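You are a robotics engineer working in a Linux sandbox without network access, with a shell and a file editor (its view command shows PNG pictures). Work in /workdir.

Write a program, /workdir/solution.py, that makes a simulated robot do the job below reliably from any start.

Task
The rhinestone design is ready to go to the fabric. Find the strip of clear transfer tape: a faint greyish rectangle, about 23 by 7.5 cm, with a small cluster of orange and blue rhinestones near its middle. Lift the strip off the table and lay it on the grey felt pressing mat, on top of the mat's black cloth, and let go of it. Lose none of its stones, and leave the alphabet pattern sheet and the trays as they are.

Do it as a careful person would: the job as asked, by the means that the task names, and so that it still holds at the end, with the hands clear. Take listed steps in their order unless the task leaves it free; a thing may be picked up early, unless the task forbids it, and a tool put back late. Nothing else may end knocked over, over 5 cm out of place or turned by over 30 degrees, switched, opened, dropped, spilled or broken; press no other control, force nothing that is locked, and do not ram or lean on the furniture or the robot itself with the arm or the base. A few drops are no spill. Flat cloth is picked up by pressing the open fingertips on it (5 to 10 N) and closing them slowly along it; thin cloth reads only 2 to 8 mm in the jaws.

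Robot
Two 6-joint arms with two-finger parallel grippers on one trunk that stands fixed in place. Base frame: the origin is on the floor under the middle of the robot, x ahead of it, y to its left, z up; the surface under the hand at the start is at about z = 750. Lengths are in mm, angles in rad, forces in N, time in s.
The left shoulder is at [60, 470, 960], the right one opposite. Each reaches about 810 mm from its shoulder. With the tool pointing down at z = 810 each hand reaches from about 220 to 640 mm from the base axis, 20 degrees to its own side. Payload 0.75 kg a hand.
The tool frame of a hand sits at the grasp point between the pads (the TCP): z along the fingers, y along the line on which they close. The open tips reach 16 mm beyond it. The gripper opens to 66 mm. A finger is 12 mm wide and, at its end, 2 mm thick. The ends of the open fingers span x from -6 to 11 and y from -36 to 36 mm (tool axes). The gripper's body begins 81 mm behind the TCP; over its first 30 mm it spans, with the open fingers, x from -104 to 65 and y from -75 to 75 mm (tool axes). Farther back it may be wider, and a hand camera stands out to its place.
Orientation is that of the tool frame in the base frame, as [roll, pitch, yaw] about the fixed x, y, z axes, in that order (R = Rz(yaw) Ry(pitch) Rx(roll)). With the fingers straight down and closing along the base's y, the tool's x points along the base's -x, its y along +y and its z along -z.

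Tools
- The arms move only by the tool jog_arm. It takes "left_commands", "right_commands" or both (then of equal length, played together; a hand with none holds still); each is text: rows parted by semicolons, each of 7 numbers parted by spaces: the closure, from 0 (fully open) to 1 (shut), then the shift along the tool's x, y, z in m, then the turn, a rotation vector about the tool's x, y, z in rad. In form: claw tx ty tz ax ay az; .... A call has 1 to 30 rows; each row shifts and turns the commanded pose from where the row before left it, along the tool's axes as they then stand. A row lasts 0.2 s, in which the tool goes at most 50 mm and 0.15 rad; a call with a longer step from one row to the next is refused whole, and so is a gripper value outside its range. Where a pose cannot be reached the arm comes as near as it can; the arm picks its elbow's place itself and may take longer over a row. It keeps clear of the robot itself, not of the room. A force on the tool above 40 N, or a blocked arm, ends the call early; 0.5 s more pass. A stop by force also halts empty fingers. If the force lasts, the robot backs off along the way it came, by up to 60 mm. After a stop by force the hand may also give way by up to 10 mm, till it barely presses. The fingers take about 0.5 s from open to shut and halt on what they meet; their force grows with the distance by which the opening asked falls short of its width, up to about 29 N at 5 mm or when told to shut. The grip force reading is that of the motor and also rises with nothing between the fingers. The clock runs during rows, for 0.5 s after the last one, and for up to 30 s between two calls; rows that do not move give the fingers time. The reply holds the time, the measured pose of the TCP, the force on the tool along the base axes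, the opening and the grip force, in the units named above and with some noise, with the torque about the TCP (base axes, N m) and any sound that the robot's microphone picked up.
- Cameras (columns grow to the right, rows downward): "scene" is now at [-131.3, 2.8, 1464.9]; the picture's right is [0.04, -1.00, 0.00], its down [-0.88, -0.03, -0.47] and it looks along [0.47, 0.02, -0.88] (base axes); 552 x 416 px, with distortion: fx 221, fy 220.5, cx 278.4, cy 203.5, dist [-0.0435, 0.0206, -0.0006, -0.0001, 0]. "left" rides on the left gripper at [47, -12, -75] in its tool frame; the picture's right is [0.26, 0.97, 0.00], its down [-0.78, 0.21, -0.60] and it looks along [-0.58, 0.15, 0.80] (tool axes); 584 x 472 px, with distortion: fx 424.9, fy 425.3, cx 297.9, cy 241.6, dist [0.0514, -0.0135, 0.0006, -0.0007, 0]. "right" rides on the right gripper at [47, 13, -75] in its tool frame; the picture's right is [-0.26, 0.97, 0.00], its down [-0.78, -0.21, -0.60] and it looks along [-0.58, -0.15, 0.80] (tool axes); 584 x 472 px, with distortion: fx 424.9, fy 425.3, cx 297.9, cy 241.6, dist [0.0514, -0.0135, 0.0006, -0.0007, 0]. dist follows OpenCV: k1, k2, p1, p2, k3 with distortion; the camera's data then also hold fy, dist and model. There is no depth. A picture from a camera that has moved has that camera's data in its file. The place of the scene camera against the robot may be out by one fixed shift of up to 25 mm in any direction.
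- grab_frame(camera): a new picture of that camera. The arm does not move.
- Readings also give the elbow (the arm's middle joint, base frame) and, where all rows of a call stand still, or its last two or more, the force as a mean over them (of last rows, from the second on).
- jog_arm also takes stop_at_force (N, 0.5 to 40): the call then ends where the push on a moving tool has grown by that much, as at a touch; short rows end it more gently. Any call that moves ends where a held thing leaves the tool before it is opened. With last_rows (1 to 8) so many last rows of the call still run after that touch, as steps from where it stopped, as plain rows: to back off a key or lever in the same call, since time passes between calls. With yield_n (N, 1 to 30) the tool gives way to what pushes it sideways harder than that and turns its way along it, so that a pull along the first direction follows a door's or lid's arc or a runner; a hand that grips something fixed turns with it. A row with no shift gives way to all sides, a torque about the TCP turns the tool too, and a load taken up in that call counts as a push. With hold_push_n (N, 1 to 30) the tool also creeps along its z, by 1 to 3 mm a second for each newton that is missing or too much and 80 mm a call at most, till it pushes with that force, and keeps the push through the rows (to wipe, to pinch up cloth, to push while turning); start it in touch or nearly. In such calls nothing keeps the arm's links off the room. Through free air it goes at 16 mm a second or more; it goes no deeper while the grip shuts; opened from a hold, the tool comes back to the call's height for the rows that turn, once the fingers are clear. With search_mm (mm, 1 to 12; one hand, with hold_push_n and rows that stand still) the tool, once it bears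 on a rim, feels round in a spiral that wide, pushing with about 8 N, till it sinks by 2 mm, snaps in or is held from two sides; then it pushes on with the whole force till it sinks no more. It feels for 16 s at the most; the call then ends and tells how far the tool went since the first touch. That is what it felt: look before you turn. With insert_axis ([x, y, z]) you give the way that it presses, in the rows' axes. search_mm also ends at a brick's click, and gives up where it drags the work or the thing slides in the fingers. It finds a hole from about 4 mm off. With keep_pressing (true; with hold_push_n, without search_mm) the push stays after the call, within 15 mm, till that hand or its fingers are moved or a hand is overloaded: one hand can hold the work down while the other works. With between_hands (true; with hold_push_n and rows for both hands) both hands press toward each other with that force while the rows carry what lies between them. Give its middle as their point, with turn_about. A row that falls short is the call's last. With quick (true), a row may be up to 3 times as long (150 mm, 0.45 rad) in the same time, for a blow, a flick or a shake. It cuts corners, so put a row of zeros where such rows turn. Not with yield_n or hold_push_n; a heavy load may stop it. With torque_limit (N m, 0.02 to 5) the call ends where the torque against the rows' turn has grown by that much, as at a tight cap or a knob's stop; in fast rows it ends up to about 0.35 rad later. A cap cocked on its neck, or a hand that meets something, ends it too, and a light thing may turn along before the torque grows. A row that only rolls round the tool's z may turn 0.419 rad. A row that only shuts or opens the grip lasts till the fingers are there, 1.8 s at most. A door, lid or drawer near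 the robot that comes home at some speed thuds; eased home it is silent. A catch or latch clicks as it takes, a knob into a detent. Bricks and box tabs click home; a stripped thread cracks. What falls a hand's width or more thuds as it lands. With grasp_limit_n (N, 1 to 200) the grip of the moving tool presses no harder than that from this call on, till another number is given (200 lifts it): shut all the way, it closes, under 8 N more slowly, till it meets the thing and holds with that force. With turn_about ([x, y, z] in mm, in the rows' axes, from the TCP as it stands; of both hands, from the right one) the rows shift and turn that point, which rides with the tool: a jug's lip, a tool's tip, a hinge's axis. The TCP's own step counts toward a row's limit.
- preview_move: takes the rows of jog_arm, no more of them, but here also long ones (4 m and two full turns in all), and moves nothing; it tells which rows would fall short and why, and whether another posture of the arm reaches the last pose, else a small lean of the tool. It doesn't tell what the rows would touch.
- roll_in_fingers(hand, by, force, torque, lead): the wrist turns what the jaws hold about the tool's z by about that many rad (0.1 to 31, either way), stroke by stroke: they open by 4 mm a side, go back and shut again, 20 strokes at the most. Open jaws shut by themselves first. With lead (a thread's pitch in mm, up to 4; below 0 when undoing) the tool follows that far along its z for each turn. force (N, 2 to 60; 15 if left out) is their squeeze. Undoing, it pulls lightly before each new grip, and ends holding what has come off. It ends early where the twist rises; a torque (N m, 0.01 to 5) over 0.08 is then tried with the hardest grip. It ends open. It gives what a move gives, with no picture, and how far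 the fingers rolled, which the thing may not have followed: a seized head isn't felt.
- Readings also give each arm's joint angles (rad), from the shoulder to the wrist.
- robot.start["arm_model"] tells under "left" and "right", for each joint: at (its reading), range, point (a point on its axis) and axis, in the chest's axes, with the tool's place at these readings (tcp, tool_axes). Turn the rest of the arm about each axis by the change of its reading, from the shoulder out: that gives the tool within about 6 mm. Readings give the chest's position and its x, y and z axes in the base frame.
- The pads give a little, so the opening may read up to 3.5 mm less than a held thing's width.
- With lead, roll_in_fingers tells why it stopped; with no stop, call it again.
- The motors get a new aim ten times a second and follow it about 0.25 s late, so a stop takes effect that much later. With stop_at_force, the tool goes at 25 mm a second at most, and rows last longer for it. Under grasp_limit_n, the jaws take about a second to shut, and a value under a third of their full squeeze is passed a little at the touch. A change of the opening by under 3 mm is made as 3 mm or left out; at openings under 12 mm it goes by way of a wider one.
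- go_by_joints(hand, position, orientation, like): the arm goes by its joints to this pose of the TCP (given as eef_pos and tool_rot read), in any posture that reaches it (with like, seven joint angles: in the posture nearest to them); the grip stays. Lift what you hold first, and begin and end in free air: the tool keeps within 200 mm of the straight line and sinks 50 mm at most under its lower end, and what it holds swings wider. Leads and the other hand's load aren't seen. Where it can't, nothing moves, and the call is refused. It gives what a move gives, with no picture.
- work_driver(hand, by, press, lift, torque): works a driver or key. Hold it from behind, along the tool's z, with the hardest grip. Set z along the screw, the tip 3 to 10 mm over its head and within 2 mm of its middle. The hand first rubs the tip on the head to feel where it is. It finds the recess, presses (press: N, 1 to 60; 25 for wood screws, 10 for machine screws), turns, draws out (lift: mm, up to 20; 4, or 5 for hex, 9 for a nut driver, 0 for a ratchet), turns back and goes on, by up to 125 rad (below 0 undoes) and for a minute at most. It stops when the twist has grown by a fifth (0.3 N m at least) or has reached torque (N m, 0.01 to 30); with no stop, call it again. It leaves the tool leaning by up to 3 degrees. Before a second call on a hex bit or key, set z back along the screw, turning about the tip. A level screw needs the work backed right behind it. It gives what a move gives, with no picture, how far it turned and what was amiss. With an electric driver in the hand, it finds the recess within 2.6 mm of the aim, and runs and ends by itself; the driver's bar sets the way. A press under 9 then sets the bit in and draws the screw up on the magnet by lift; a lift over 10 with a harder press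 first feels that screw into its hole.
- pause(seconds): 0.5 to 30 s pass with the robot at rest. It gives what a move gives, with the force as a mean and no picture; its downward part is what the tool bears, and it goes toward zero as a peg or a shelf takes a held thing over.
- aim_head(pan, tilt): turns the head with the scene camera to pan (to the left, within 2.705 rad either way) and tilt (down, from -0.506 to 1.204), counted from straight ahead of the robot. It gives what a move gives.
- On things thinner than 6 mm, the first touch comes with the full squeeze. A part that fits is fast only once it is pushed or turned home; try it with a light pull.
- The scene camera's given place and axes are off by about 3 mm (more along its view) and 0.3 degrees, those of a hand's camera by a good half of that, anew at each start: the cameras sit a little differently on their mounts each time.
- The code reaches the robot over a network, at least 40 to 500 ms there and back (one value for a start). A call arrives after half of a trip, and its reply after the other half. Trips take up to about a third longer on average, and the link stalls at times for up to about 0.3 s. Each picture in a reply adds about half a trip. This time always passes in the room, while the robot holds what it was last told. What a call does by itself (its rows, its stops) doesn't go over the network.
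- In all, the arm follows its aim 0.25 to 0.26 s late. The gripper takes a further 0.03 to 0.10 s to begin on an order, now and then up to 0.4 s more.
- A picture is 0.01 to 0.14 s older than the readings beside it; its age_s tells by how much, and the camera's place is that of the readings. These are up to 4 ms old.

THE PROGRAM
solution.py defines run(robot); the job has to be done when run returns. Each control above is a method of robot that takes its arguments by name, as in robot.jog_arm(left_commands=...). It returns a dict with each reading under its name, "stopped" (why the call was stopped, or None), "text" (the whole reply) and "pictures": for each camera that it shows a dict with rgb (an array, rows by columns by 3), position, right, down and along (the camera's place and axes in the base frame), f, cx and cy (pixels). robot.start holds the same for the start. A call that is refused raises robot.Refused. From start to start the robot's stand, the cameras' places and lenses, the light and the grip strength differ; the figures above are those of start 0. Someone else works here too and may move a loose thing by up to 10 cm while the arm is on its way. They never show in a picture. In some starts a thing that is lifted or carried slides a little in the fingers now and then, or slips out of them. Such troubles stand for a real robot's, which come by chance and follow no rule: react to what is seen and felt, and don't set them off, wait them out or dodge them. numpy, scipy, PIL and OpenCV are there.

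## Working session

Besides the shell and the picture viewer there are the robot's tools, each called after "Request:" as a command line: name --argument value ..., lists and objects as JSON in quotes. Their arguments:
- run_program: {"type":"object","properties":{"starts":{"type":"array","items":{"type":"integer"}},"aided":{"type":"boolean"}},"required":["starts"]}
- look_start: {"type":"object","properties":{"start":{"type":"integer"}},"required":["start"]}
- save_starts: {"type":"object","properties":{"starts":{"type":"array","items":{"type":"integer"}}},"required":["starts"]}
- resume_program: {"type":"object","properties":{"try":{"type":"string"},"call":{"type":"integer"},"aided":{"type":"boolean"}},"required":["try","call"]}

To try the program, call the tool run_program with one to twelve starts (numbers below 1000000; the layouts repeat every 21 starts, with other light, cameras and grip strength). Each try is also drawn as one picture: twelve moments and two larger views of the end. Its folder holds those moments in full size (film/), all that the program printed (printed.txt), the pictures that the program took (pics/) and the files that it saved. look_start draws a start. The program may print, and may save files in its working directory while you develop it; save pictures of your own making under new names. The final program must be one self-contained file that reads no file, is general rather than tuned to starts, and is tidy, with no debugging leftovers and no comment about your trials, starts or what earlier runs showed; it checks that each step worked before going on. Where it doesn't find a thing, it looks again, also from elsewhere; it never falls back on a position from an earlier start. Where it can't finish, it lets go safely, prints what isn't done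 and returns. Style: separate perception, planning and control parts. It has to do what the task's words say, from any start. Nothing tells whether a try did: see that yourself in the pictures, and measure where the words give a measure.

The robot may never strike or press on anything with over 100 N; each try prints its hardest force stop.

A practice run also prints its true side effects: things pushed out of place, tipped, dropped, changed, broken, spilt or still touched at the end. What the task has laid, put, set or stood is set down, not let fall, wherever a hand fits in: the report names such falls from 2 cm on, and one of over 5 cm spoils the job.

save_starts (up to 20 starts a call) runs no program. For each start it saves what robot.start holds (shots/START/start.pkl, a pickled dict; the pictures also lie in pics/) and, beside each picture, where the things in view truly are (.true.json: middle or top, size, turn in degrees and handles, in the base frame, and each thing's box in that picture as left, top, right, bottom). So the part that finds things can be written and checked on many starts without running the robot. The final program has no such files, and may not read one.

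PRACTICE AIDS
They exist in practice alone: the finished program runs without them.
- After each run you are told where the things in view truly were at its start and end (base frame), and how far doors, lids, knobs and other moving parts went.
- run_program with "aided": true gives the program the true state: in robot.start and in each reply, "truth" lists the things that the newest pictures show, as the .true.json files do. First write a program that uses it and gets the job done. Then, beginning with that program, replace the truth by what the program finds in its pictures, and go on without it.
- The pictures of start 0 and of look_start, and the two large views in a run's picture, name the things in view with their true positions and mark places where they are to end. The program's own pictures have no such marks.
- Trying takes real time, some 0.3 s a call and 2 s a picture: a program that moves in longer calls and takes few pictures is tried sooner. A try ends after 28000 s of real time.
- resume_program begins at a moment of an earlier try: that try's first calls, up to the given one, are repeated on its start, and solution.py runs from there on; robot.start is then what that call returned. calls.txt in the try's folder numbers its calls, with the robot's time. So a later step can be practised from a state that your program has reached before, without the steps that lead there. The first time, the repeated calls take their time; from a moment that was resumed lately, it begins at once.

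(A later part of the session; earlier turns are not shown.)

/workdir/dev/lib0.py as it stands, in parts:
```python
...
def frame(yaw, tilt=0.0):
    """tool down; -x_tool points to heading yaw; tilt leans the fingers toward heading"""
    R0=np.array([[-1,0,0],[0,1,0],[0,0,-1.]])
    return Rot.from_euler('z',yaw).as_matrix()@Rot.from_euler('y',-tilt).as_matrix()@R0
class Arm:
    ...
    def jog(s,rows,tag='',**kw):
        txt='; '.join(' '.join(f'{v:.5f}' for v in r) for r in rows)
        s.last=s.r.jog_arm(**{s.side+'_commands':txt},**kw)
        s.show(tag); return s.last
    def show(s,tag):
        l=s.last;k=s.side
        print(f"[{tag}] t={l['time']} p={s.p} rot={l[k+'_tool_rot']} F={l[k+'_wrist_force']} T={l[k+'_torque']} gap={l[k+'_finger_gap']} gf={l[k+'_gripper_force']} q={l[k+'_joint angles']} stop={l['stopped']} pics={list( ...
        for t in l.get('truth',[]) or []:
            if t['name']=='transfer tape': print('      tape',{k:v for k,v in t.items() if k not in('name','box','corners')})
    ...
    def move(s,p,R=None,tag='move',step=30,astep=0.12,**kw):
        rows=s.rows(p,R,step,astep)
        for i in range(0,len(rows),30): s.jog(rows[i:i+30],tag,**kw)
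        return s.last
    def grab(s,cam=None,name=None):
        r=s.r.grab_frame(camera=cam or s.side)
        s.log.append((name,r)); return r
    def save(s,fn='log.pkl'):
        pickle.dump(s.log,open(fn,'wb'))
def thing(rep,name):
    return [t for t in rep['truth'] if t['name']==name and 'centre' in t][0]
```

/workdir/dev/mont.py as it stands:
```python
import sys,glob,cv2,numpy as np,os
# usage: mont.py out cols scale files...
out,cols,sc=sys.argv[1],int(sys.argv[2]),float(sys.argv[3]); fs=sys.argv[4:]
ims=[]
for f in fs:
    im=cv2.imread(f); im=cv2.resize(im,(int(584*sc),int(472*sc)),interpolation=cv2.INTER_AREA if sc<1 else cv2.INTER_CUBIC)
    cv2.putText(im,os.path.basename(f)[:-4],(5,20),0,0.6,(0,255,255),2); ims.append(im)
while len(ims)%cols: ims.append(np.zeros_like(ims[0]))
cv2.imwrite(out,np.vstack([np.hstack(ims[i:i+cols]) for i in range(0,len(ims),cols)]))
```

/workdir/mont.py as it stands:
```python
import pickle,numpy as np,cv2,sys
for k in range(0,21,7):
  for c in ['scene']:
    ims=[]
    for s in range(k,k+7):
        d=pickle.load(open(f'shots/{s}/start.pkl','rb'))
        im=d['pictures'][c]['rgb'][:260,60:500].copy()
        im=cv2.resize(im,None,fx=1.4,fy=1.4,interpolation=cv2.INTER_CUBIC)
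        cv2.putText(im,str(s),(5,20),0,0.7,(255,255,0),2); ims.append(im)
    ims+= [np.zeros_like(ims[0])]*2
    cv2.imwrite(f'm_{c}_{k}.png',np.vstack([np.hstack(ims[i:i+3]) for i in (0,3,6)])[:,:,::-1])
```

View /workdir/v.png

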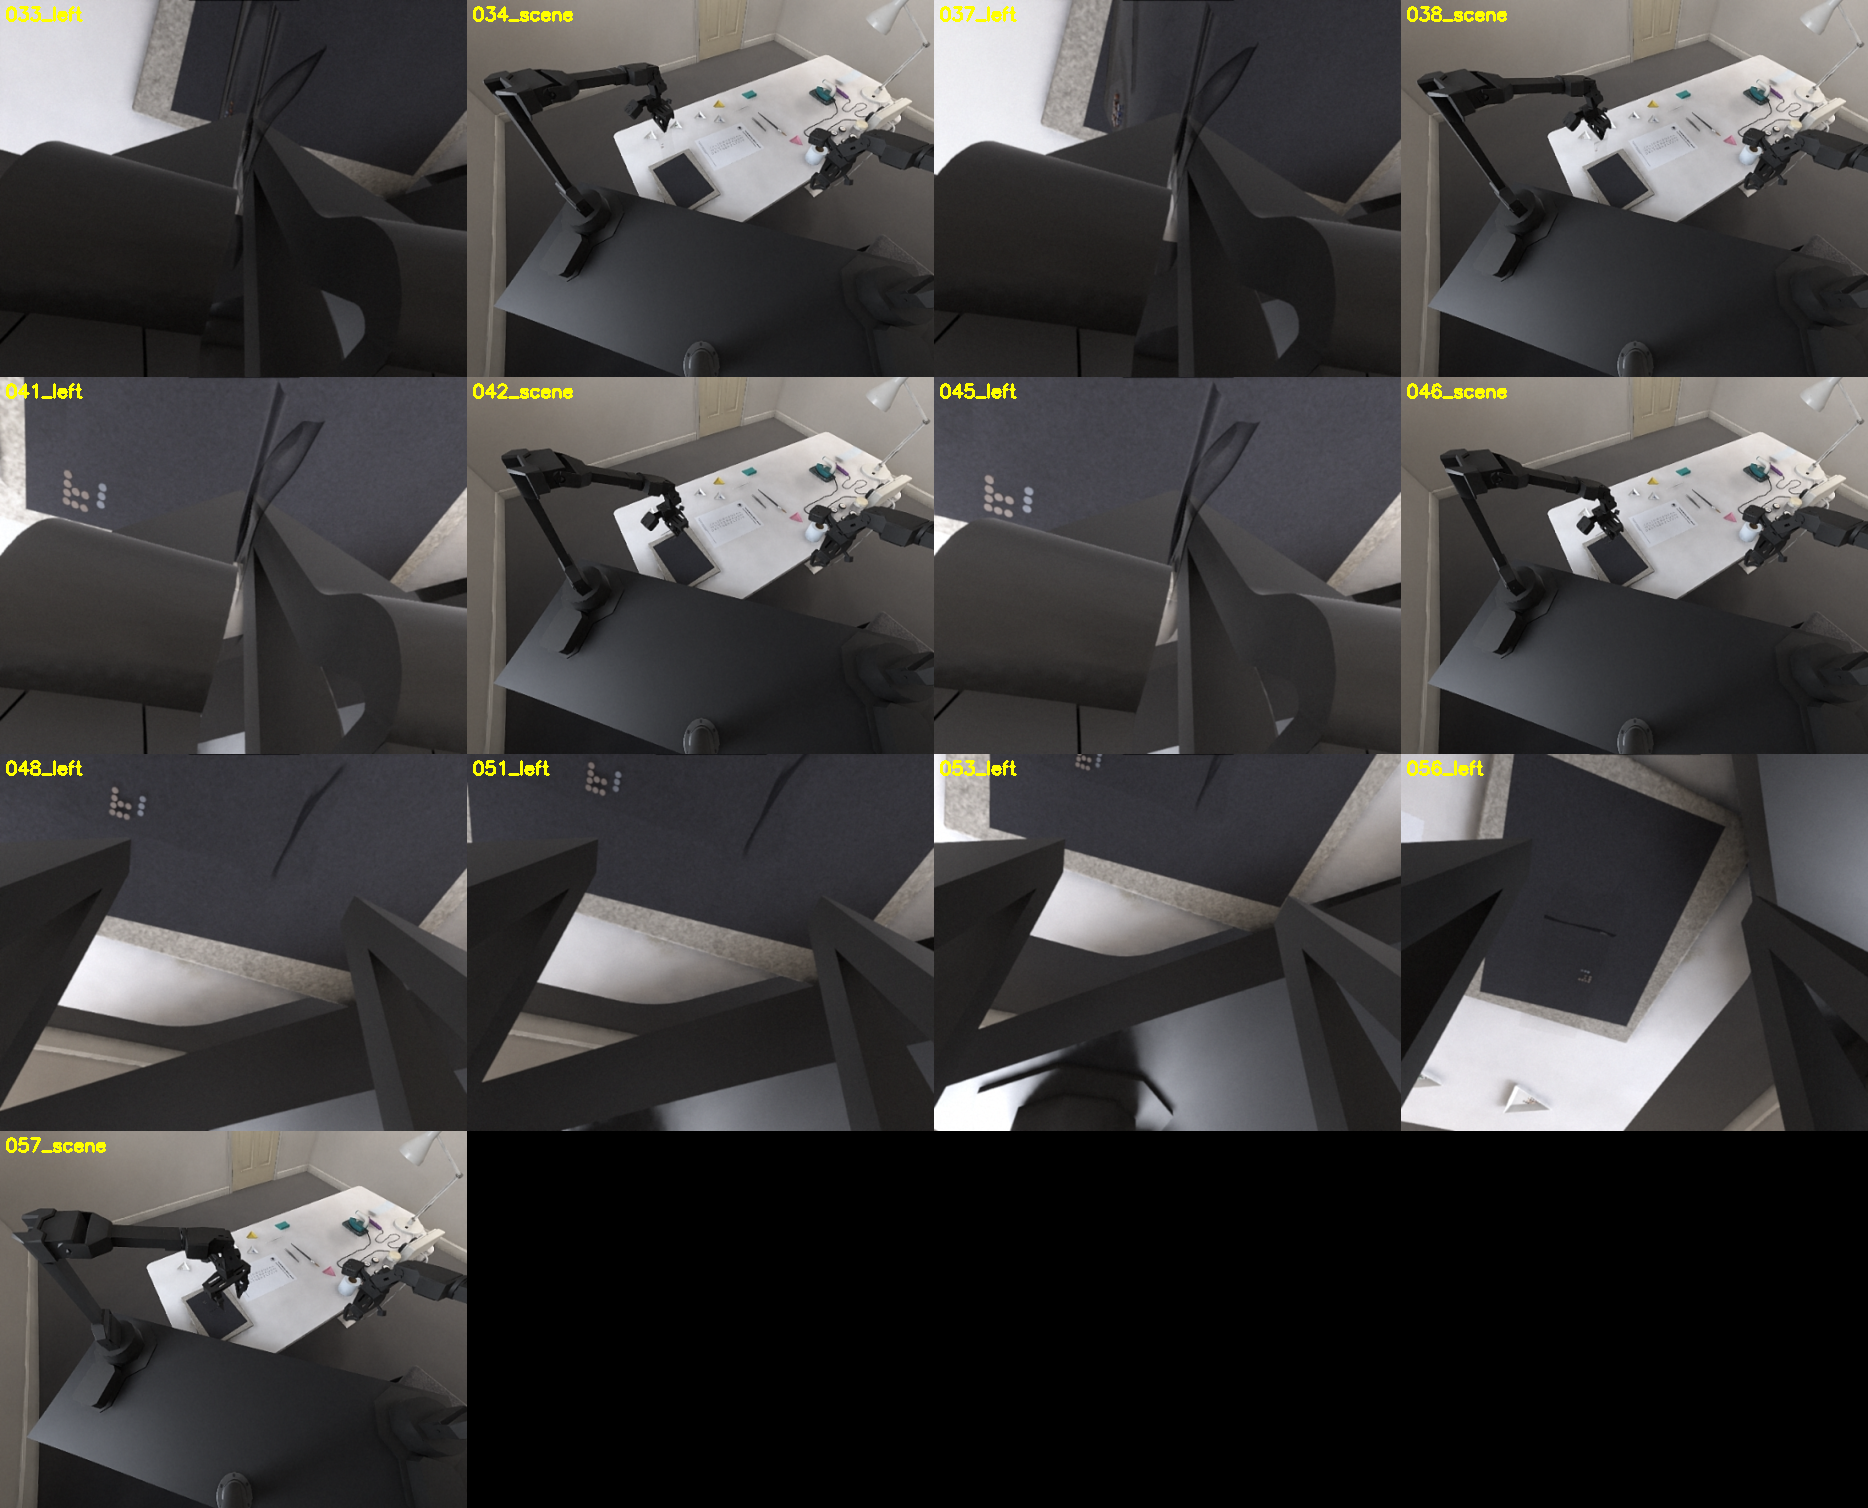

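```bash
cd /workdir; cat > dev/e3.py <<'E'
def run(robot):
    A=Arm(robot,'left'); A.claw=1
    A.jog([[1,0,0,0,0,0,0]])
    c=np.array([334.,228,762]); v=-np.array([np.cos(np.radians(50)),np.sin(np.radians(50)),0])
    R=frame(np.radians(50)-np.pi/2)
    A.move(A.p+[0,0,15],None,'up',step=10)
    end=c+v*112
    top=762+16
    A.move([*end[:2],965],R,'carry',step=15,astep=0.08)
    for d,h in [(0,165),(20,148),(50,128),(85,100),(135,42),(160,15),(180,4)]:
        A.move([*(end-v*d)[:2],top+h],R,f'lay{d}',step=8)
        if d in (85,180): A.grab()
    for k in (0.8,0.6,0.4,0.2,0.0):
        A.jog([[j,0,0,0,0,0,0] for j in np.linspace(k+0.15,k,3)],'open'); A.claw=k
    A.grab()
    A.move(A.p+[0,0,50],R,'up',step=8); A.grab()
    A.last=robot.pause(seconds=10); A.show('wait'); A.grab()
    A.save()
E
cat dev/lib0.py dev/e3.py > solution.py
```

```text
(no output)
```

Request:
resume_program --try "runs/004_start2" --call 24 --aided true

```text
start 2: the program ran to its end; ended at 67 s after 22 calls; force stops 0; side effects: none; picture: runs/006_start2/film.png
truly, at the start (base frame, mm): transfer tape middle [445.0, -38.0, 750.0], its own corners [[547.0, -96.0, 750.0], [392.0, 68.0, 750.0], [342.0, 21.0, 750.0], [497.0, -143.0, 750.0]], 100% lying open; pressing mat top [336.0, 230.0, 762.0], turned -135.0 degrees; black patch middle [334.0, 228.0, 762.0], its own corners [[350.0, 379.0, 762.0], [189.0, 187.0, 762.0], [319.0, 78.0, 762.0], [480.0, 270.0, 762.0]], 100% lying open; pressing mat middle [336.0, 230.0, 756.0], turned -135.0 degrees; tray of orange stones middle [537.0, 481.0, 755.0], turned 135.0 degrees; pattern sheet middle [601.0, 64.0, 750.0], its own corners [[779.0, 25.0, 750.0], [578.0, 244.0, 750.0], [423.0, 102.0, 750.0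], [624.0, -117.0, 750.0]], 100% lying open; tray of green stones middle [643.0, 375.0, 755.0], turned 135.0 degrees
truly, at the end (base frame, mm): transfer tape middle [345.0, 246.0, 766.0], its own corners [[309.0, 137.0, 763.0], [428.0, 309.0, 766.0], [383.0, 336.0, 768.0], [254.0, 177.0, 763.0]], 92% lying open; pressing mat top [336.0, 230.0, 762.0], turned -135.0 degrees; rhinestone middle [350.0, 226.0, 763.0], turned -127.0 degrees; black patch middle [335.0, 229.0, 762.0], its own corners [[350.0, 379.0, 762.0], [189.0, 188.0, 762.0], [319.0, 78.0, 762.0], [480.0, 270.0, 762.0]], 100% lying open; pressing mat middle [336.0, 230.0, 756.0], turned -135.0 degrees; tray of orange stones middle [537.0, 481.0, 755.0], turned 135.0 degrees; tray of green stones middle [643.0, 375.0, 755.0], turned 135.0 degrees; pattern sheet middle [601.0, 64.0, 750.0], its own corners [[779.0, 25.0, 750.0], [578.0, 244.0, 750.0], [423.0, 102.0, 750.0], [624.0, -117.0, 750.0]], 100% lying open; roll of transfer tape middle [615.0, -354.0, 784.0], turned 135.0 degrees; tray of purple stones middle [749.0, 269.0, 755.0], turned 135.0 degrees; tray of blue stones middle [749.0, 156.0, 755.0], turned 135.0 degrees; pink sorting tray middle [702.0, -282.0, 755.0], turned -130.0 degrees
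truly, parts that move: tweezer leg turns from 0 (shut) to 4 (open) degrees: -0 at the start, -0 to -0 on the way, -0 at the end
 2.019, 0.0, 0.707, -0.168] stop=None pics=[]
      tape {'centre': [340.0, 237.0, 766.0], 'top_z': 791.0, 'own_corners': [[307.0, 131.0, 763.0], [417.0, 284.0, 765.0], [376.0, 313.0, 762.0], [251.0, 170.0, 763.0]], 'lies_open': 0.84}
[open] t=50.2 p=[377.7 281.1 779.6] rot=[-3.14, -0.005, 2.438] F=[-6.4, 3.6, 4.5] T=[0.04, 0.09, 0.02] gap=26.4 gf=0.1 q=[0.536, 0.424, 0.0, 2.018, 0.0, 0.707, -0.168] stop=None pics=[]
      tape {'centre': [338.0, 234.0, 766.0], 'top_z': 788.0, 'own_corners': [[300.0, 128.0, 763.0], [421.0, 291.0, 767.0], [378.0, 320.0, 765.0], [246.0, 169.0, 763.0]], 'lies_open': 0.9}
[open] t=51.4 p=[377.9 281.  779.6] rot=[-3.14, -0.005, 2.438] F=[-7.3, 3.3, 3.6] T=[0.08, 0.11, -0.01] gap=39.1 gf=0.0 q=[0.536, 0.424, 0.0, 2.018, 0.0, 0.707, -0.168] stop=None pics=[]
      tape {'centre': [339.0, 235.0, 766.0], 'top_z': 787.0, 'own_corners': [[300.0, 128.0, 763.0], [424.0, 296.0, 768.0], [381.0, 324.0, 767.0], [246.0, 169.0, 763.0]], 'lies_open': 0.92}
[open] t=52.6 p=[378.  280.8 779.6] rot=[-3.14, -0.005, 2.438] F=[-5.8, 3.0, 4.1] T=[0.1, 0.02, -0.03] gap=52.8 gf=0.1 q=[0.536, 0.424, 0.0, 2.016, 0.0, 0.707, -0.168] stop=None pics=[]
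      tape {'centre': [344.0, 241.0, 766.0], 'top_z': 787.0, 'own_corners': [[305.0, 134.0, 763.0], [428.0, 301.0, 765.0], [384.0, 330.0, 765.0], [250.0, 175.0, 763.0]], 'lies_open': 0.92}
[open] t=53.8 p=[377.5 279.  779.8] rot=[-3.138, -0.004, 2.442] F=[-3.9, 0.5, 6.4] T=[0.29, -0.09, 0.05] gap=65.5 gf=0.0 q=[0.539, 0.424, 0.0, 2.016, 0.003, 0.707, -0.162] stop=None pics=[]
      tape {'centre': [347.0, 245.0, 766.0], 'top_z': 787.0, 'own_corners': [[308.0, 137.0, 763.0], [431.0, 305.0, 765.0], [386.0, 334.0, 765.0], [253.0, 178.0, 763.0]], 'lies_open': 0.92}
[up] t=55.9 p=[373.9 283.8 817.1] rot=[-3.133, -0.035, 2.442] F=[-0.8, -0.8, -10.3] T=[-0.19, -0.24, 0.09] gap=65.9 gf=0.0 q=[0.534, 0.335, 0.0, 1.997, 0.003, 0.845, -0.169] stop=None pics=[]
      tape {'centre': [345.0, 246.0, 766.0], 'top_z': 787.0, 'own_corners': [[309.0, 137.0, 763.0], [428.0, 309.0, 766.0], [383.0, 336.0, 768.0], [254.0, 177.0, 763.0]], 'lies_open': 0.92}
[wait] t=66.5 p=[376.4 283.4 819.9] rot=[-3.14, -0.028, 2.441] F=[3.0, -1.1, -6.3] T=[-0.07, 0.0, -0.01] gap=65.9 gf=0.0 q=[0.534, 0.332, 0.0, 1.991, -0.003, 0.848, -0.164] stop=None pics=[]
      tape {'centre': [345.0, 246.0, 766.0], 'top_z': 787.0, 'own_corners': [[309.0, 137.0, 763.0], [428.0, 309.0, 766.0], [383.0, 336.0, 768.0], [254.0, 177.0, 763.0]], 'lies_open': 0.92}
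```

```bash
cd /workdir; r=$(ls -d runs/* | tail -1); cut -c1-230 $r/printed.txt; tail -30 $r/calls.txt | tr '\n' ';'; python3 dev/mont.py v.png 3 1 $(ls $r/pics/*.png | tail -n 5)
```

```text
[] t=30.4 p=[388.   20.3 941.4] rot=[3.098, 0.0, -2.384] F=[7.0, -9.5, -2.8] T=[-0.1, 0.05, -0.06] gap=1.7 gf=2.6 q=[0.939, 0.864, 0.0, 0.602, 0.005, 1.719, 1.696] stop=None pics=[]
      tape {'centre': [389.0, 14.0, 876.0], 'top_z': 954.0, 'own_corners': [[415.0, 28.0, 770.0], [394.0, 60.0, 924.0], [359.0, 23.0, 921.0], [368.0, -22.0, 773.0]], 'lies_open': 0.16}
[up] t=31.4 p=[388.1  19.9 964.3] rot=[3.114, -0.002, -2.384] F=[-8.4, 11.9, -6.7] T=[-0.29, -0.11, -0.09] gap=1.7 gf=2.6 q=[0.939, 0.867, 0.0, 0.517, 0.005, 1.784, 1.696] stop=None pics=[]
      tape {'centre': [390.0, 13.0, 899.0], 'top_z': 977.0, 'own_corners': [[418.0, 25.0, 793.0], [394.0, 60.0, 946.0], [360.0, 23.0, 944.0], [371.0, -24.0, 796.0]], 'lies_open': 0.17}
[carry] t=35.9 p=[264.2 143.5 966. ] rot=[3.136, 0.002, 2.449] F=[8.5, -11.5, -0.7] T=[0.03, -0.04, 0.07] gap=1.7 gf=3.0 q=[1.014, 0.127, 0.0, 1.728, -0.005, 1.288, 0.323] stop=None pics=[]
      tape {'centre': [248.0, 138.0, 900.0], 'top_z': 978.0, 'own_corners': [[266.0, 110.0, 796.0], [297.0, 142.0, 948.0], [254.0, 168.0, 941.0], [209.0, 148.0, 798.0]], 'lies_open': 0.19}
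[lay0] t=37.0 p=[260.6 142.2 951.6] rot=[-3.14, 0.021, 2.441] F=[3.6, -4.3, 4.3] T=[0.32, 0.18, 0.0] gap=1.7 gf=2.9 q=[1.025, 0.127, 0.0, 1.78, -0.005, 1.216, 0.325] stop=None pics=[]
      tape {'centre': [245.0, 135.0, 886.0], 'top_z': 964.0, 'own_corners': [[264.0, 105.0, 782.0], [294.0, 141.0, 934.0], [251.0, 167.0, 926.0], [207.0, 143.0, 782.0]], 'lies_open': 0.2}
[lay20] t=38.6 p=[274.7 155.7 929.4] rot=[-3.136, 0.011, 2.44] F=[-0.3, -0.8, 6.3] T=[0.25, 0.23, 0.05] gap=1.7 gf=3.5 q=[0.97, 0.147, 0.0, 1.831, 0.003, 1.152, 0.267] stop=None pics=[]
      tape {'centre': [257.0, 145.0, 865.0], 'top_z': 941.0, 'own_corners': [[275.0, 116.0, 762.0], [308.0, 154.0, 912.0], [265.0, 180.0, 904.0], [216.0, 150.0, 763.0]], 'lies_open': 0.24}
[lay50] t=40.2 p=[292.4 179.9 906.6] rot=[-3.14, 0.002, 2.44] F=[-0.1, -1.4, 5.6] T=[0.23, 0.18, 0.02] gap=1.7 gf=3.1 q=[0.894, 0.159, 0.0, 1.899, 0.002, 1.082, 0.19] stop=None pics=[]
      tape {'centre': [266.0, 156.0, 852.0], 'top_z': 918.0, 'own_corners': [[275.0, 116.0, 762.0], [326.0, 178.0, 889.0], [283.0, 204.0, 881.0], [213.0, 145.0, 762.0]], 'lies_open': 0.41}
[lay85] t=41.9 p=[317.7 206.2 877.5] rot=[3.141, -0.007, 2.449] F=[1.3, -2.2, 6.4] T=[0.21, 0.31, 0.03] gap=1.7 gf=3.4 q=[0.796, 0.204, 0.0, 1.948, 0.002, 0.997, 0.101] stop=None pics=[]
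      tape {'centre': [286.0, 175.0, 833.0], 'top_z': 889.0, 'own_corners': [[275.0, 117.0, 762.0], [352.0, 205.0, 860.0], [309.0, 230.0, 852.0], [211.0, 135.0, 765.0]], 'lies_open': 0.58}
[lay135] t=44.6 p=[348.5 246.7 819. ] rot=[-3.138, -0.003, 2.438] F=[2.1, -2.0, 5.5] T=[0.22, 0.24, -0.04] gap=1.7 gf=3.0 q=[0.656, 0.314, 0.0, 2.023, 0.005, 0.808, -0.051] stop=None pics=[]
      tape {'centre': [317.0, 211.0, 784.0], 'top_z': 831.0, 'own_corners': [[287.0, 111.0, 763.0], [385.0, 246.0, 801.0], [341.0, 271.0, 793.0], [231.0, 150.0, 763.0]], 'lies_open': 0.73}
[lay160] t=46.2 p=[362.9 264.7 793.4] rot=[3.14, 0.002, 2.447] F=[-0.7, -0.1, 5.6] T=[0.18, 0.32, 0.09] gap=1.7 gf=2.4 q=[0.597, 0.377, 0.0, 2.035, -0.003, 0.728, -0.096] stop=None pics=[]
      tape {'centre': [330.0, 224.0, 771.0], 'top_z': 805.0, 'own_corners': [[300.0, 121.0, 763.0], [400.0, 265.0, 776.0], [356.0, 289.0, 767.0], [244.0, 159.0, 763.0]], 'lies_open': 0.77}
[lay180] t=47.6 p=[375.7 281.  780.1] rot=[3.14, -0.009, 2.44] F=[-10.4, 4.9, 4.2] T=[0.16, 0.3, 0.06] gap=1.7 gf=2.9 q=[0.541, 0.421, 0.0, 2.021, -0.003, 0.709, -0.157] stop=None pics=[]
      tape {'centre': [342.0, 239.0, 766.0], 'top_z': 792.0, 'own_corners': [[312.0, 134.0, 763.0], [413.0, 280.0, 764.0], [371.0, 307.0, 763.0], [255.0, 171.0, 763.0]], 'lies_open': 0.79}
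[open] t=49.1 p=[377.5 281.2 779.6] rot=[-3.14, -0.007, 2.439] F=[-8.9, 4.6, 4.8] T=[-0.04, -0.05, 0.04] gap=13.5 gf=0.1 q=[0.536, 0.424, 0.0, 2.019, 0.0, 0.707, -0.168] stop=None pics=[]
      tape {'centre': [340.0, 237.0, 766.0], 'top_z': 791.0, 'own_corners': [[307.0, 131.0, 763.0], [417.0, 284.0, 765.0], [376.0, 313.0, 762.0], [251.0, 170.0, 763.0]], 'lies_open': 0.84}
[open] t=50.2 p=[377.7 281.1 779.6] rot=[-3.14, -0.005, 2.438] F=[-6.4, 3.6, 4.5] T=[0.04, 0.09, 0.02] gap=26.4 gf=0.1 q=[0.536, 0.424, 0.0, 2.018, 0.0, 0.707, -0.168] stop=None pics=[]
      tape {'centre': [338.0, 234.0, 766.0], 'top_z': 788.0, 'own_corners': [[300.0, 128.0, 763.0], [421.0, 291.0, 767.0], [378.0, 320.0, 765.0], [246.0, 169.0, 763.0]], 'lies_open': 0.9}
[open] t=51.4 p=[377.9 281.  779.6] rot=[-3.14, -0.005, 2.438] F=[-7.3, 3.3, 3.6] T=[0.08, 0.11, -0.01] gap=39.1 gf=0.0 q=[0.536, 0.424, 0.0, 2.018, 0.0, 0.707, -0.168] stop=None pics=[]
      tape {'centre': [339.0, 235.0, 766.0], 'top_z': 787.0, 'own_corners': [[300.0, 128.0, 763.0], [424.0, 296.0, 768.0], [381.0, 324.0, 767.0], [246.0, 169.0, 763.0]], 'lies_open': 0.92}
[open] t=52.6 p=[378.  280.8 779.6] rot=[-3.14, -0.005, 2.438] F=[-5.8, 3.0, 4.1] T=[0.1, 0.02, -0.03] gap=52.8 gf=0.1 q=[0.536, 0.424, 0.0, 2.016, 0.0, 0.707, -0.168] stop=None pics=[]
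      tape {'centre': [344.0, 241.0, 766.0], 'top_z': 787.0, 'own_corners': [[305.0, 134.0, 763.0], [428.0, 301.0, 765.0], [384.0, 330.0, 765.0], [250.0, 175.0, 763.0]], 'lies_open': 0.92}
[open] t=53.8 p=[377.5 279.  779.8] rot=[-3.138, -0.004, 2.442] F=[-3.9, 0.5, 6.4] T=[0.29, -0.09, 0.05] gap=65.5 gf=0.0 q=[0.539, 0.424, 0.0, 2.016, 0.003, 0.707, -0.162] stop=None pics=[]
      tape {'centre': [347.0, 245.0, 766.0], 'top_z': 787.0, 'own_corners': [[308.0, 137.0, 763.0], [431.0, 305.0, 765.0], [386.0, 334.0, 765.0], [253.0, 178.0, 763.0]], 'lies_open': 0.92}
[up] t=55.9 p=[373.9 283.8 817.1] rot=[-3.133, -0.035, 2.442] F=[-0.8, -0.8, -10.3] T=[-0.19, -0.24, 0.09] gap=65.9 gf=0.0 q=[0.534, 0.335, 0.0, 1.997, 0.003, 0.845, -0.169] stop=None pics=[]
      tape {'centre': [345.0, 246.0, 766.0], 'top_z': 787.0, 'own_corners': [[309.0, 137.0, 763.0], [428.0, 309.0, 766.0], [383.0, 336.0, 768.0], [254.0, 177.0, 763.0]], 'lies_open': 0.92}
[wait] t=66.5 p=[376.4 283.4 819.9] rot=[-3.14, -0.028, 2.441] F=[3.0, -1.1, -6.3] T=[-0.07, 0.0, -0.01] gap=65.9 gf=0.0 q=[0.534, 0.332, 0.0, 1.991, -0.003, 0.848, -0.164] stop=None pics=[]
      tape {'centre': [345.0, 246.0, 766.0], 'top_z': 787.0, 'own_corners': [[309.0, 137.0, 763.0], [428.0, 309.0, 766.0], [383.0, 336.0, 768.0], [254.0, 177.0, 763.0]], 'lies_open': 0.92}
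17 24.3 s grab_frame;18 26.6 s jog_arm;19 26.6 s grab_frame;20 26.7 s grab_frame;21 29.2 s jog_arm;22 29.2 s grab_frame;23 29.4 s grab_frame;24 29.5 s grab_frame;25 30.4 s jog_arm;26 31.4 s jog_arm;27 35.9 s jog_arm;28 37.0 s jog_arm;29 38.6 s jog_arm;30 40.2 s jog_arm;31 41.9 s jog_arm;32 42.0 s grab_frame;33 44.6 s jog_arm;34 46.2 s jog_arm;35 47.6 s jog_arm;36 47.7 s grab_frame;37 49.1 s jog_arm;38 50.2 s jog_arm;39 51.4 s jog_arm;40 52.6 s jog_arm;41 53.8 s jog_arm;42 53.8 s grab_frame;43 55.9 s jog_arm;44 55.9 s grab_frame;45 66.5 s pause;46 66.6 s grab_frame;
```

View /workdir/v.png

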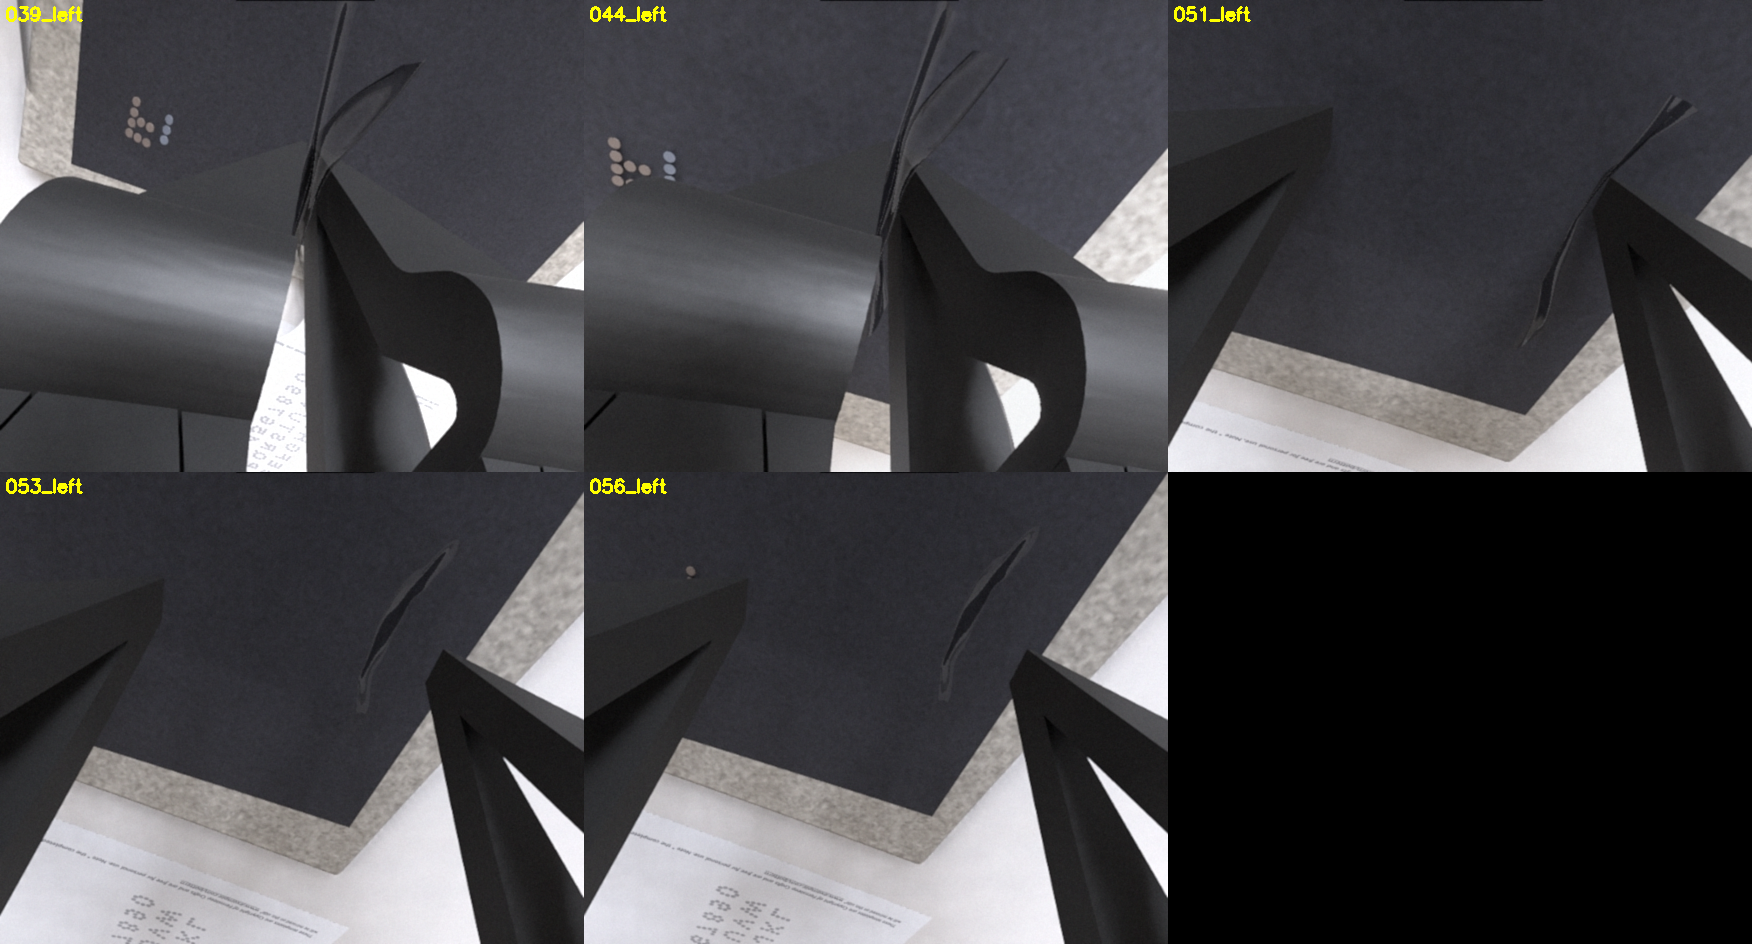

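```bash
cd /workdir; cat > dev/e4.py <<'E'
def run(robot):
    A=Arm(robot,'left'); A.claw=0.75
    R=frame(np.radians(50)-np.pi/2)
    A.move([386,298,812],R,'over',step=8)
    A.move([386,298,795],R,'down',step=5)
    A.grab()
    A.move([386,298,784],R,'down',step=5)
    ax=[float(v) for v in A.R.T@[0,0,-1]]
    A.jog([[A.claw,0,0,0,0,0,0]]*8,'press',hold_push_n=3,insert_axis=ax)
    A.grab()
    A.move(A.p+[0,0,70],R,'up',step=8); A.grab()
    A.save()
E
cat dev/lib0.py dev/e4.py > solution.py
```

```text
(no output)
```

Request:
resume_program --try "runs/006_start2" --call 44 --aided true

```text
start 2: the program ran to its end; ended at 65 s after 8 calls; force stops 0; side effects: none; picture: runs/007_start2/film.png
truly, at the start (base frame, mm): transfer tape middle [445.0, -38.0, 750.0], its own corners [[547.0, -96.0, 750.0], [392.0, 68.0, 750.0], [342.0, 21.0, 750.0], [497.0, -143.0, 750.0]], 100% lying open; pressing mat top [336.0, 230.0, 762.0], turned -135.0 degrees; black patch middle [334.0, 228.0, 762.0], its own corners [[350.0, 379.0, 762.0], [189.0, 187.0, 762.0], [319.0, 78.0, 762.0], [480.0, 270.0, 762.0]], 100% lying open; pressing mat middle [336.0, 230.0, 756.0], turned -135.0 degrees; tray of orange stones middle [537.0, 481.0, 755.0], turned 135.0 degrees; pattern sheet middle [601.0, 64.0, 750.0], its own corners [[779.0, 25.0, 750.0], [578.0, 244.0, 750.0], [423.0, 102.0, 750.0], [624.0, -117.0, 750.0]], 100% lying open; tray of green stones middle [643.0, 375.0, 755.0], turned 135.0 degrees
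truly, at the end (base frame, mm): transfer tape middle [345.0, 245.0, 765.0], its own corners [[320.0, 133.0, 763.0], [423.0, 318.0, 767.0], [376.0, 342.0, 768.0], [261.0, 166.0, 763.0]], 95% lying open; pressing mat top [336.0, 230.0, 762.0], turned -135.0 degrees; rhinestone middle [357.0, 236.0, 764.0], turned 131.0 degrees; rhinestone middle [360.0, 234.0, 764.0], turned -55.0 degrees; rhinestone middle [363.0, 233.0, 764.0], turned -99.0 degrees; rhinestone middle [359.0, 228.0, 764.0], turned 152.0 degrees; rhinestone middle [363.0, 225.0, 764.0], turned -121.0 degrees; rhinestone middle [357.0, 225.0, 763.0], turned -76.0 degrees; rhinestone middle [361.0, 222.0, 764.0], turned -95.0 degrees; rhinestone middle [351.0, 225.0, 763.0], turned -121.0 degrees; rhinestone middle [354.0, 223.0, 763.0], turned -82.0 degrees; rhinestone middle [357.0, 221.0, 763.0], turned -35.0 degrees; rhinestone middle [360.0, 220.0, 764.0], turned -109.0 degrees; black patch middle [335.0, 229.0, 762.0], its own corners [[350.0, 379.0, 762.0], [190.0, 188.0, 762.0], [320.0, 78.0, 762.0], [481.0, 270.0, 762.0]], 100% lying open; pressing mat middle [336.0, 230.0, 756.0], turned -135.0 degrees; tray of orange stones middle [537.0, 481.0, 755.0], turned 135.0 degrees
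truly, parts that move: tweezer leg turns from 0 (shut) to 4 (open) degrees: -0 at the start, -0 to -0 on the way, -0 at the end
[over] t=57.3 p=[389.4 295.3 816.8] rot=[3.138, 0.01, 2.443] F=[8.8, -5.7, -4.0] T=[0.22, 0.29, -0.05] gap=16.3 gf=0.0 q=[0.489, 0.332, 0.0, 2.002, -0.002, 0.796, -0.211] stop=None pics=[]
      tape {'centre': [345.0, 246.0, 766.0], 'top_z': 787.0, 'own_corners': [[309.0, 137.0, 763.0], [428.0, 309.0, 766.0], [383.0, 336.0, 768.0], [254.0, 177.0, 763.0]], 'lies_open': 0.92}
[down] t=58.9 p=[389.1 296.1 805.2] rot=[3.135, 0.033, 2.441] F=[0.3, -0.8, 4.9] T=[0.2, 0.3, -0.02] gap=16.3 gf=0.1 q=[0.487, 0.349, 0.0, 2.032, 0.0, 0.73, -0.213] stop=None pics=[]
      tape {'centre': [345.0, 246.0, 766.0], 'top_z': 787.0, 'own_corners': [[309.0, 137.0, 763.0], [428.0, 309.0, 766.0], [383.0, 336.0, 768.0], [254.0, 177.0, 763.0]], 'lies_open': 0.92}
[down] t=60.6 p=[383.7 299.7 782.2] rot=[-3.14, -0.012, 2.447] F=[-9.0, 4.7, 4.8] T=[0.05, 0.09, 0.04] gap=16.3 gf=0.2 q=[0.483, 0.412, 0.0, 2.028, 0.0, 0.714, -0.211] stop=None pics=[]
      tape {'centre': [348.0, 244.0, 766.0], 'top_z': 784.0, 'own_corners': [[320.0, 133.0, 763.0], [428.0, 307.0, 771.0], [382.0, 336.0, 775.0], [261.0, 169.0, 763.0]], 'lies_open': 0.93}
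[press] t=62.8 p=[384.7 299.6 778.6] rot=[-3.14, -0.011, 2.447] F=[-4.9, 1.3, 8.1] T=[0.08, 0.0, 0.01] gap=16.1 gf=0.0 q=[0.483, 0.422, 0.0, 2.026, 0.0, 0.703, -0.211] stop=None pics=[]
      tape {'centre': [348.0, 244.0, 765.0], 'top_z': 779.0, 'own_corners': [[320.0, 133.0, 763.0], [427.0, 310.0, 769.0], [382.0, 338.0, 769.0], [261.0, 169.0, 763.0]], 'lies_open': 0.93}
[up] t=65.2 p=[380.8 301.7 834.1] rot=[-3.133, -0.029, 2.447] F=[1.0, 0.1, -8.4] T=[-0.11, -0.32, -0.06] gap=16.3 gf=0.1 q=[0.482, 0.288, 0.0, 2.0, 0.002, 0.885, -0.215] stop=None pics=[]
      tape {'centre': [345.0, 245.0, 765.0], 'top_z': 782.0, 'own_corners': [[320.0, 133.0, 763.0], [423.0, 318.0, 767.0], [376.0, 342.0, 768.0], [261.0, 166.0, 763.0]], 'lies_open': 0.95}
```

```bash
cd /workdir; r=$(ls -d runs/* | tail -1); python3 dev/mont.py v.png 3 1 $(ls $r/pics/*.png | tail -n 3)
```

```text
(no output)
```

View /workdir/v.png

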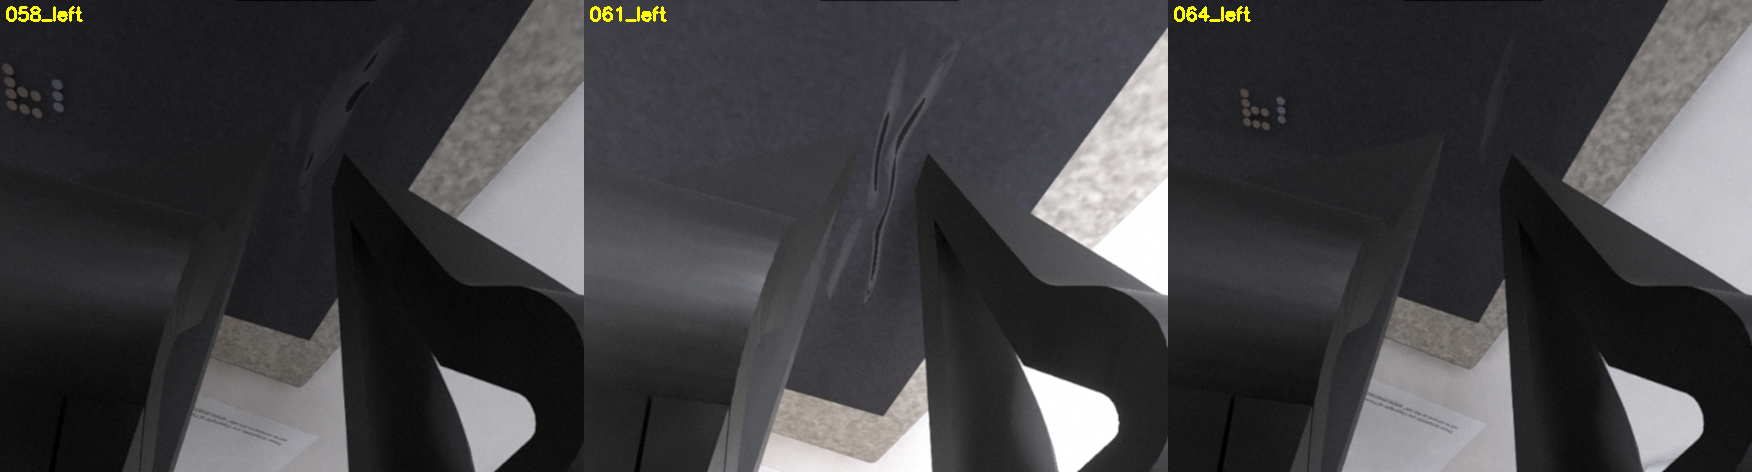

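```bash
cd /workdir; cat > dev/e5.py <<'E'
def run(robot):
    A=Arm(robot,'left')
    t=thing(robot.start,'transfer tape'); c=np.array(t['centre']); oc=np.array(t['own_corners'])
    cl=np.array(thing(robot.start,'black patch')['centre'])
    u=oc[1]-oc[0]; u/=np.linalg.norm(u)   # toward left end
    head=np.arctan2(-u[1],-u[0])
    def g(name,cam=None):
        r=A.r.grab_frame(camera=cam or 'left'); A.log.append((name,r,{k:v for k,v in A.last.items() if k!='pictures'}))
    B=Arm(robot,'right')
    B.move([300,-330,1000],frame(0.3),'park',step=45); A.last=B.last
    h=np.radians(-40); d=np.array([np.cos(h),np.sin(h),0])
    A.move(cl-d*60+[0,0,260],frame(h,-0.15),'cloth',step=45); g('cloth')
    A.move(c+u*150+[0,0,190],frame(head),'over',step=45); g('over')
    A.last=robot.aim_head(pan=0.25,tilt=1.0); g('scene','scene')
    A.claw=0.4
    for hh in (90,40):
        A.move(c+u*90+[0,0,hh],frame(head,0.25),'hover',step=25); g(f'hover{hh}')
    A.move(c+u*125+[0,0,70],frame(head-np.pi/2),'along',step=25); g('along')
    A.save()
E
cat dev/lib0.py dev/e5.py > solution.py
```

```text
(no output)
```

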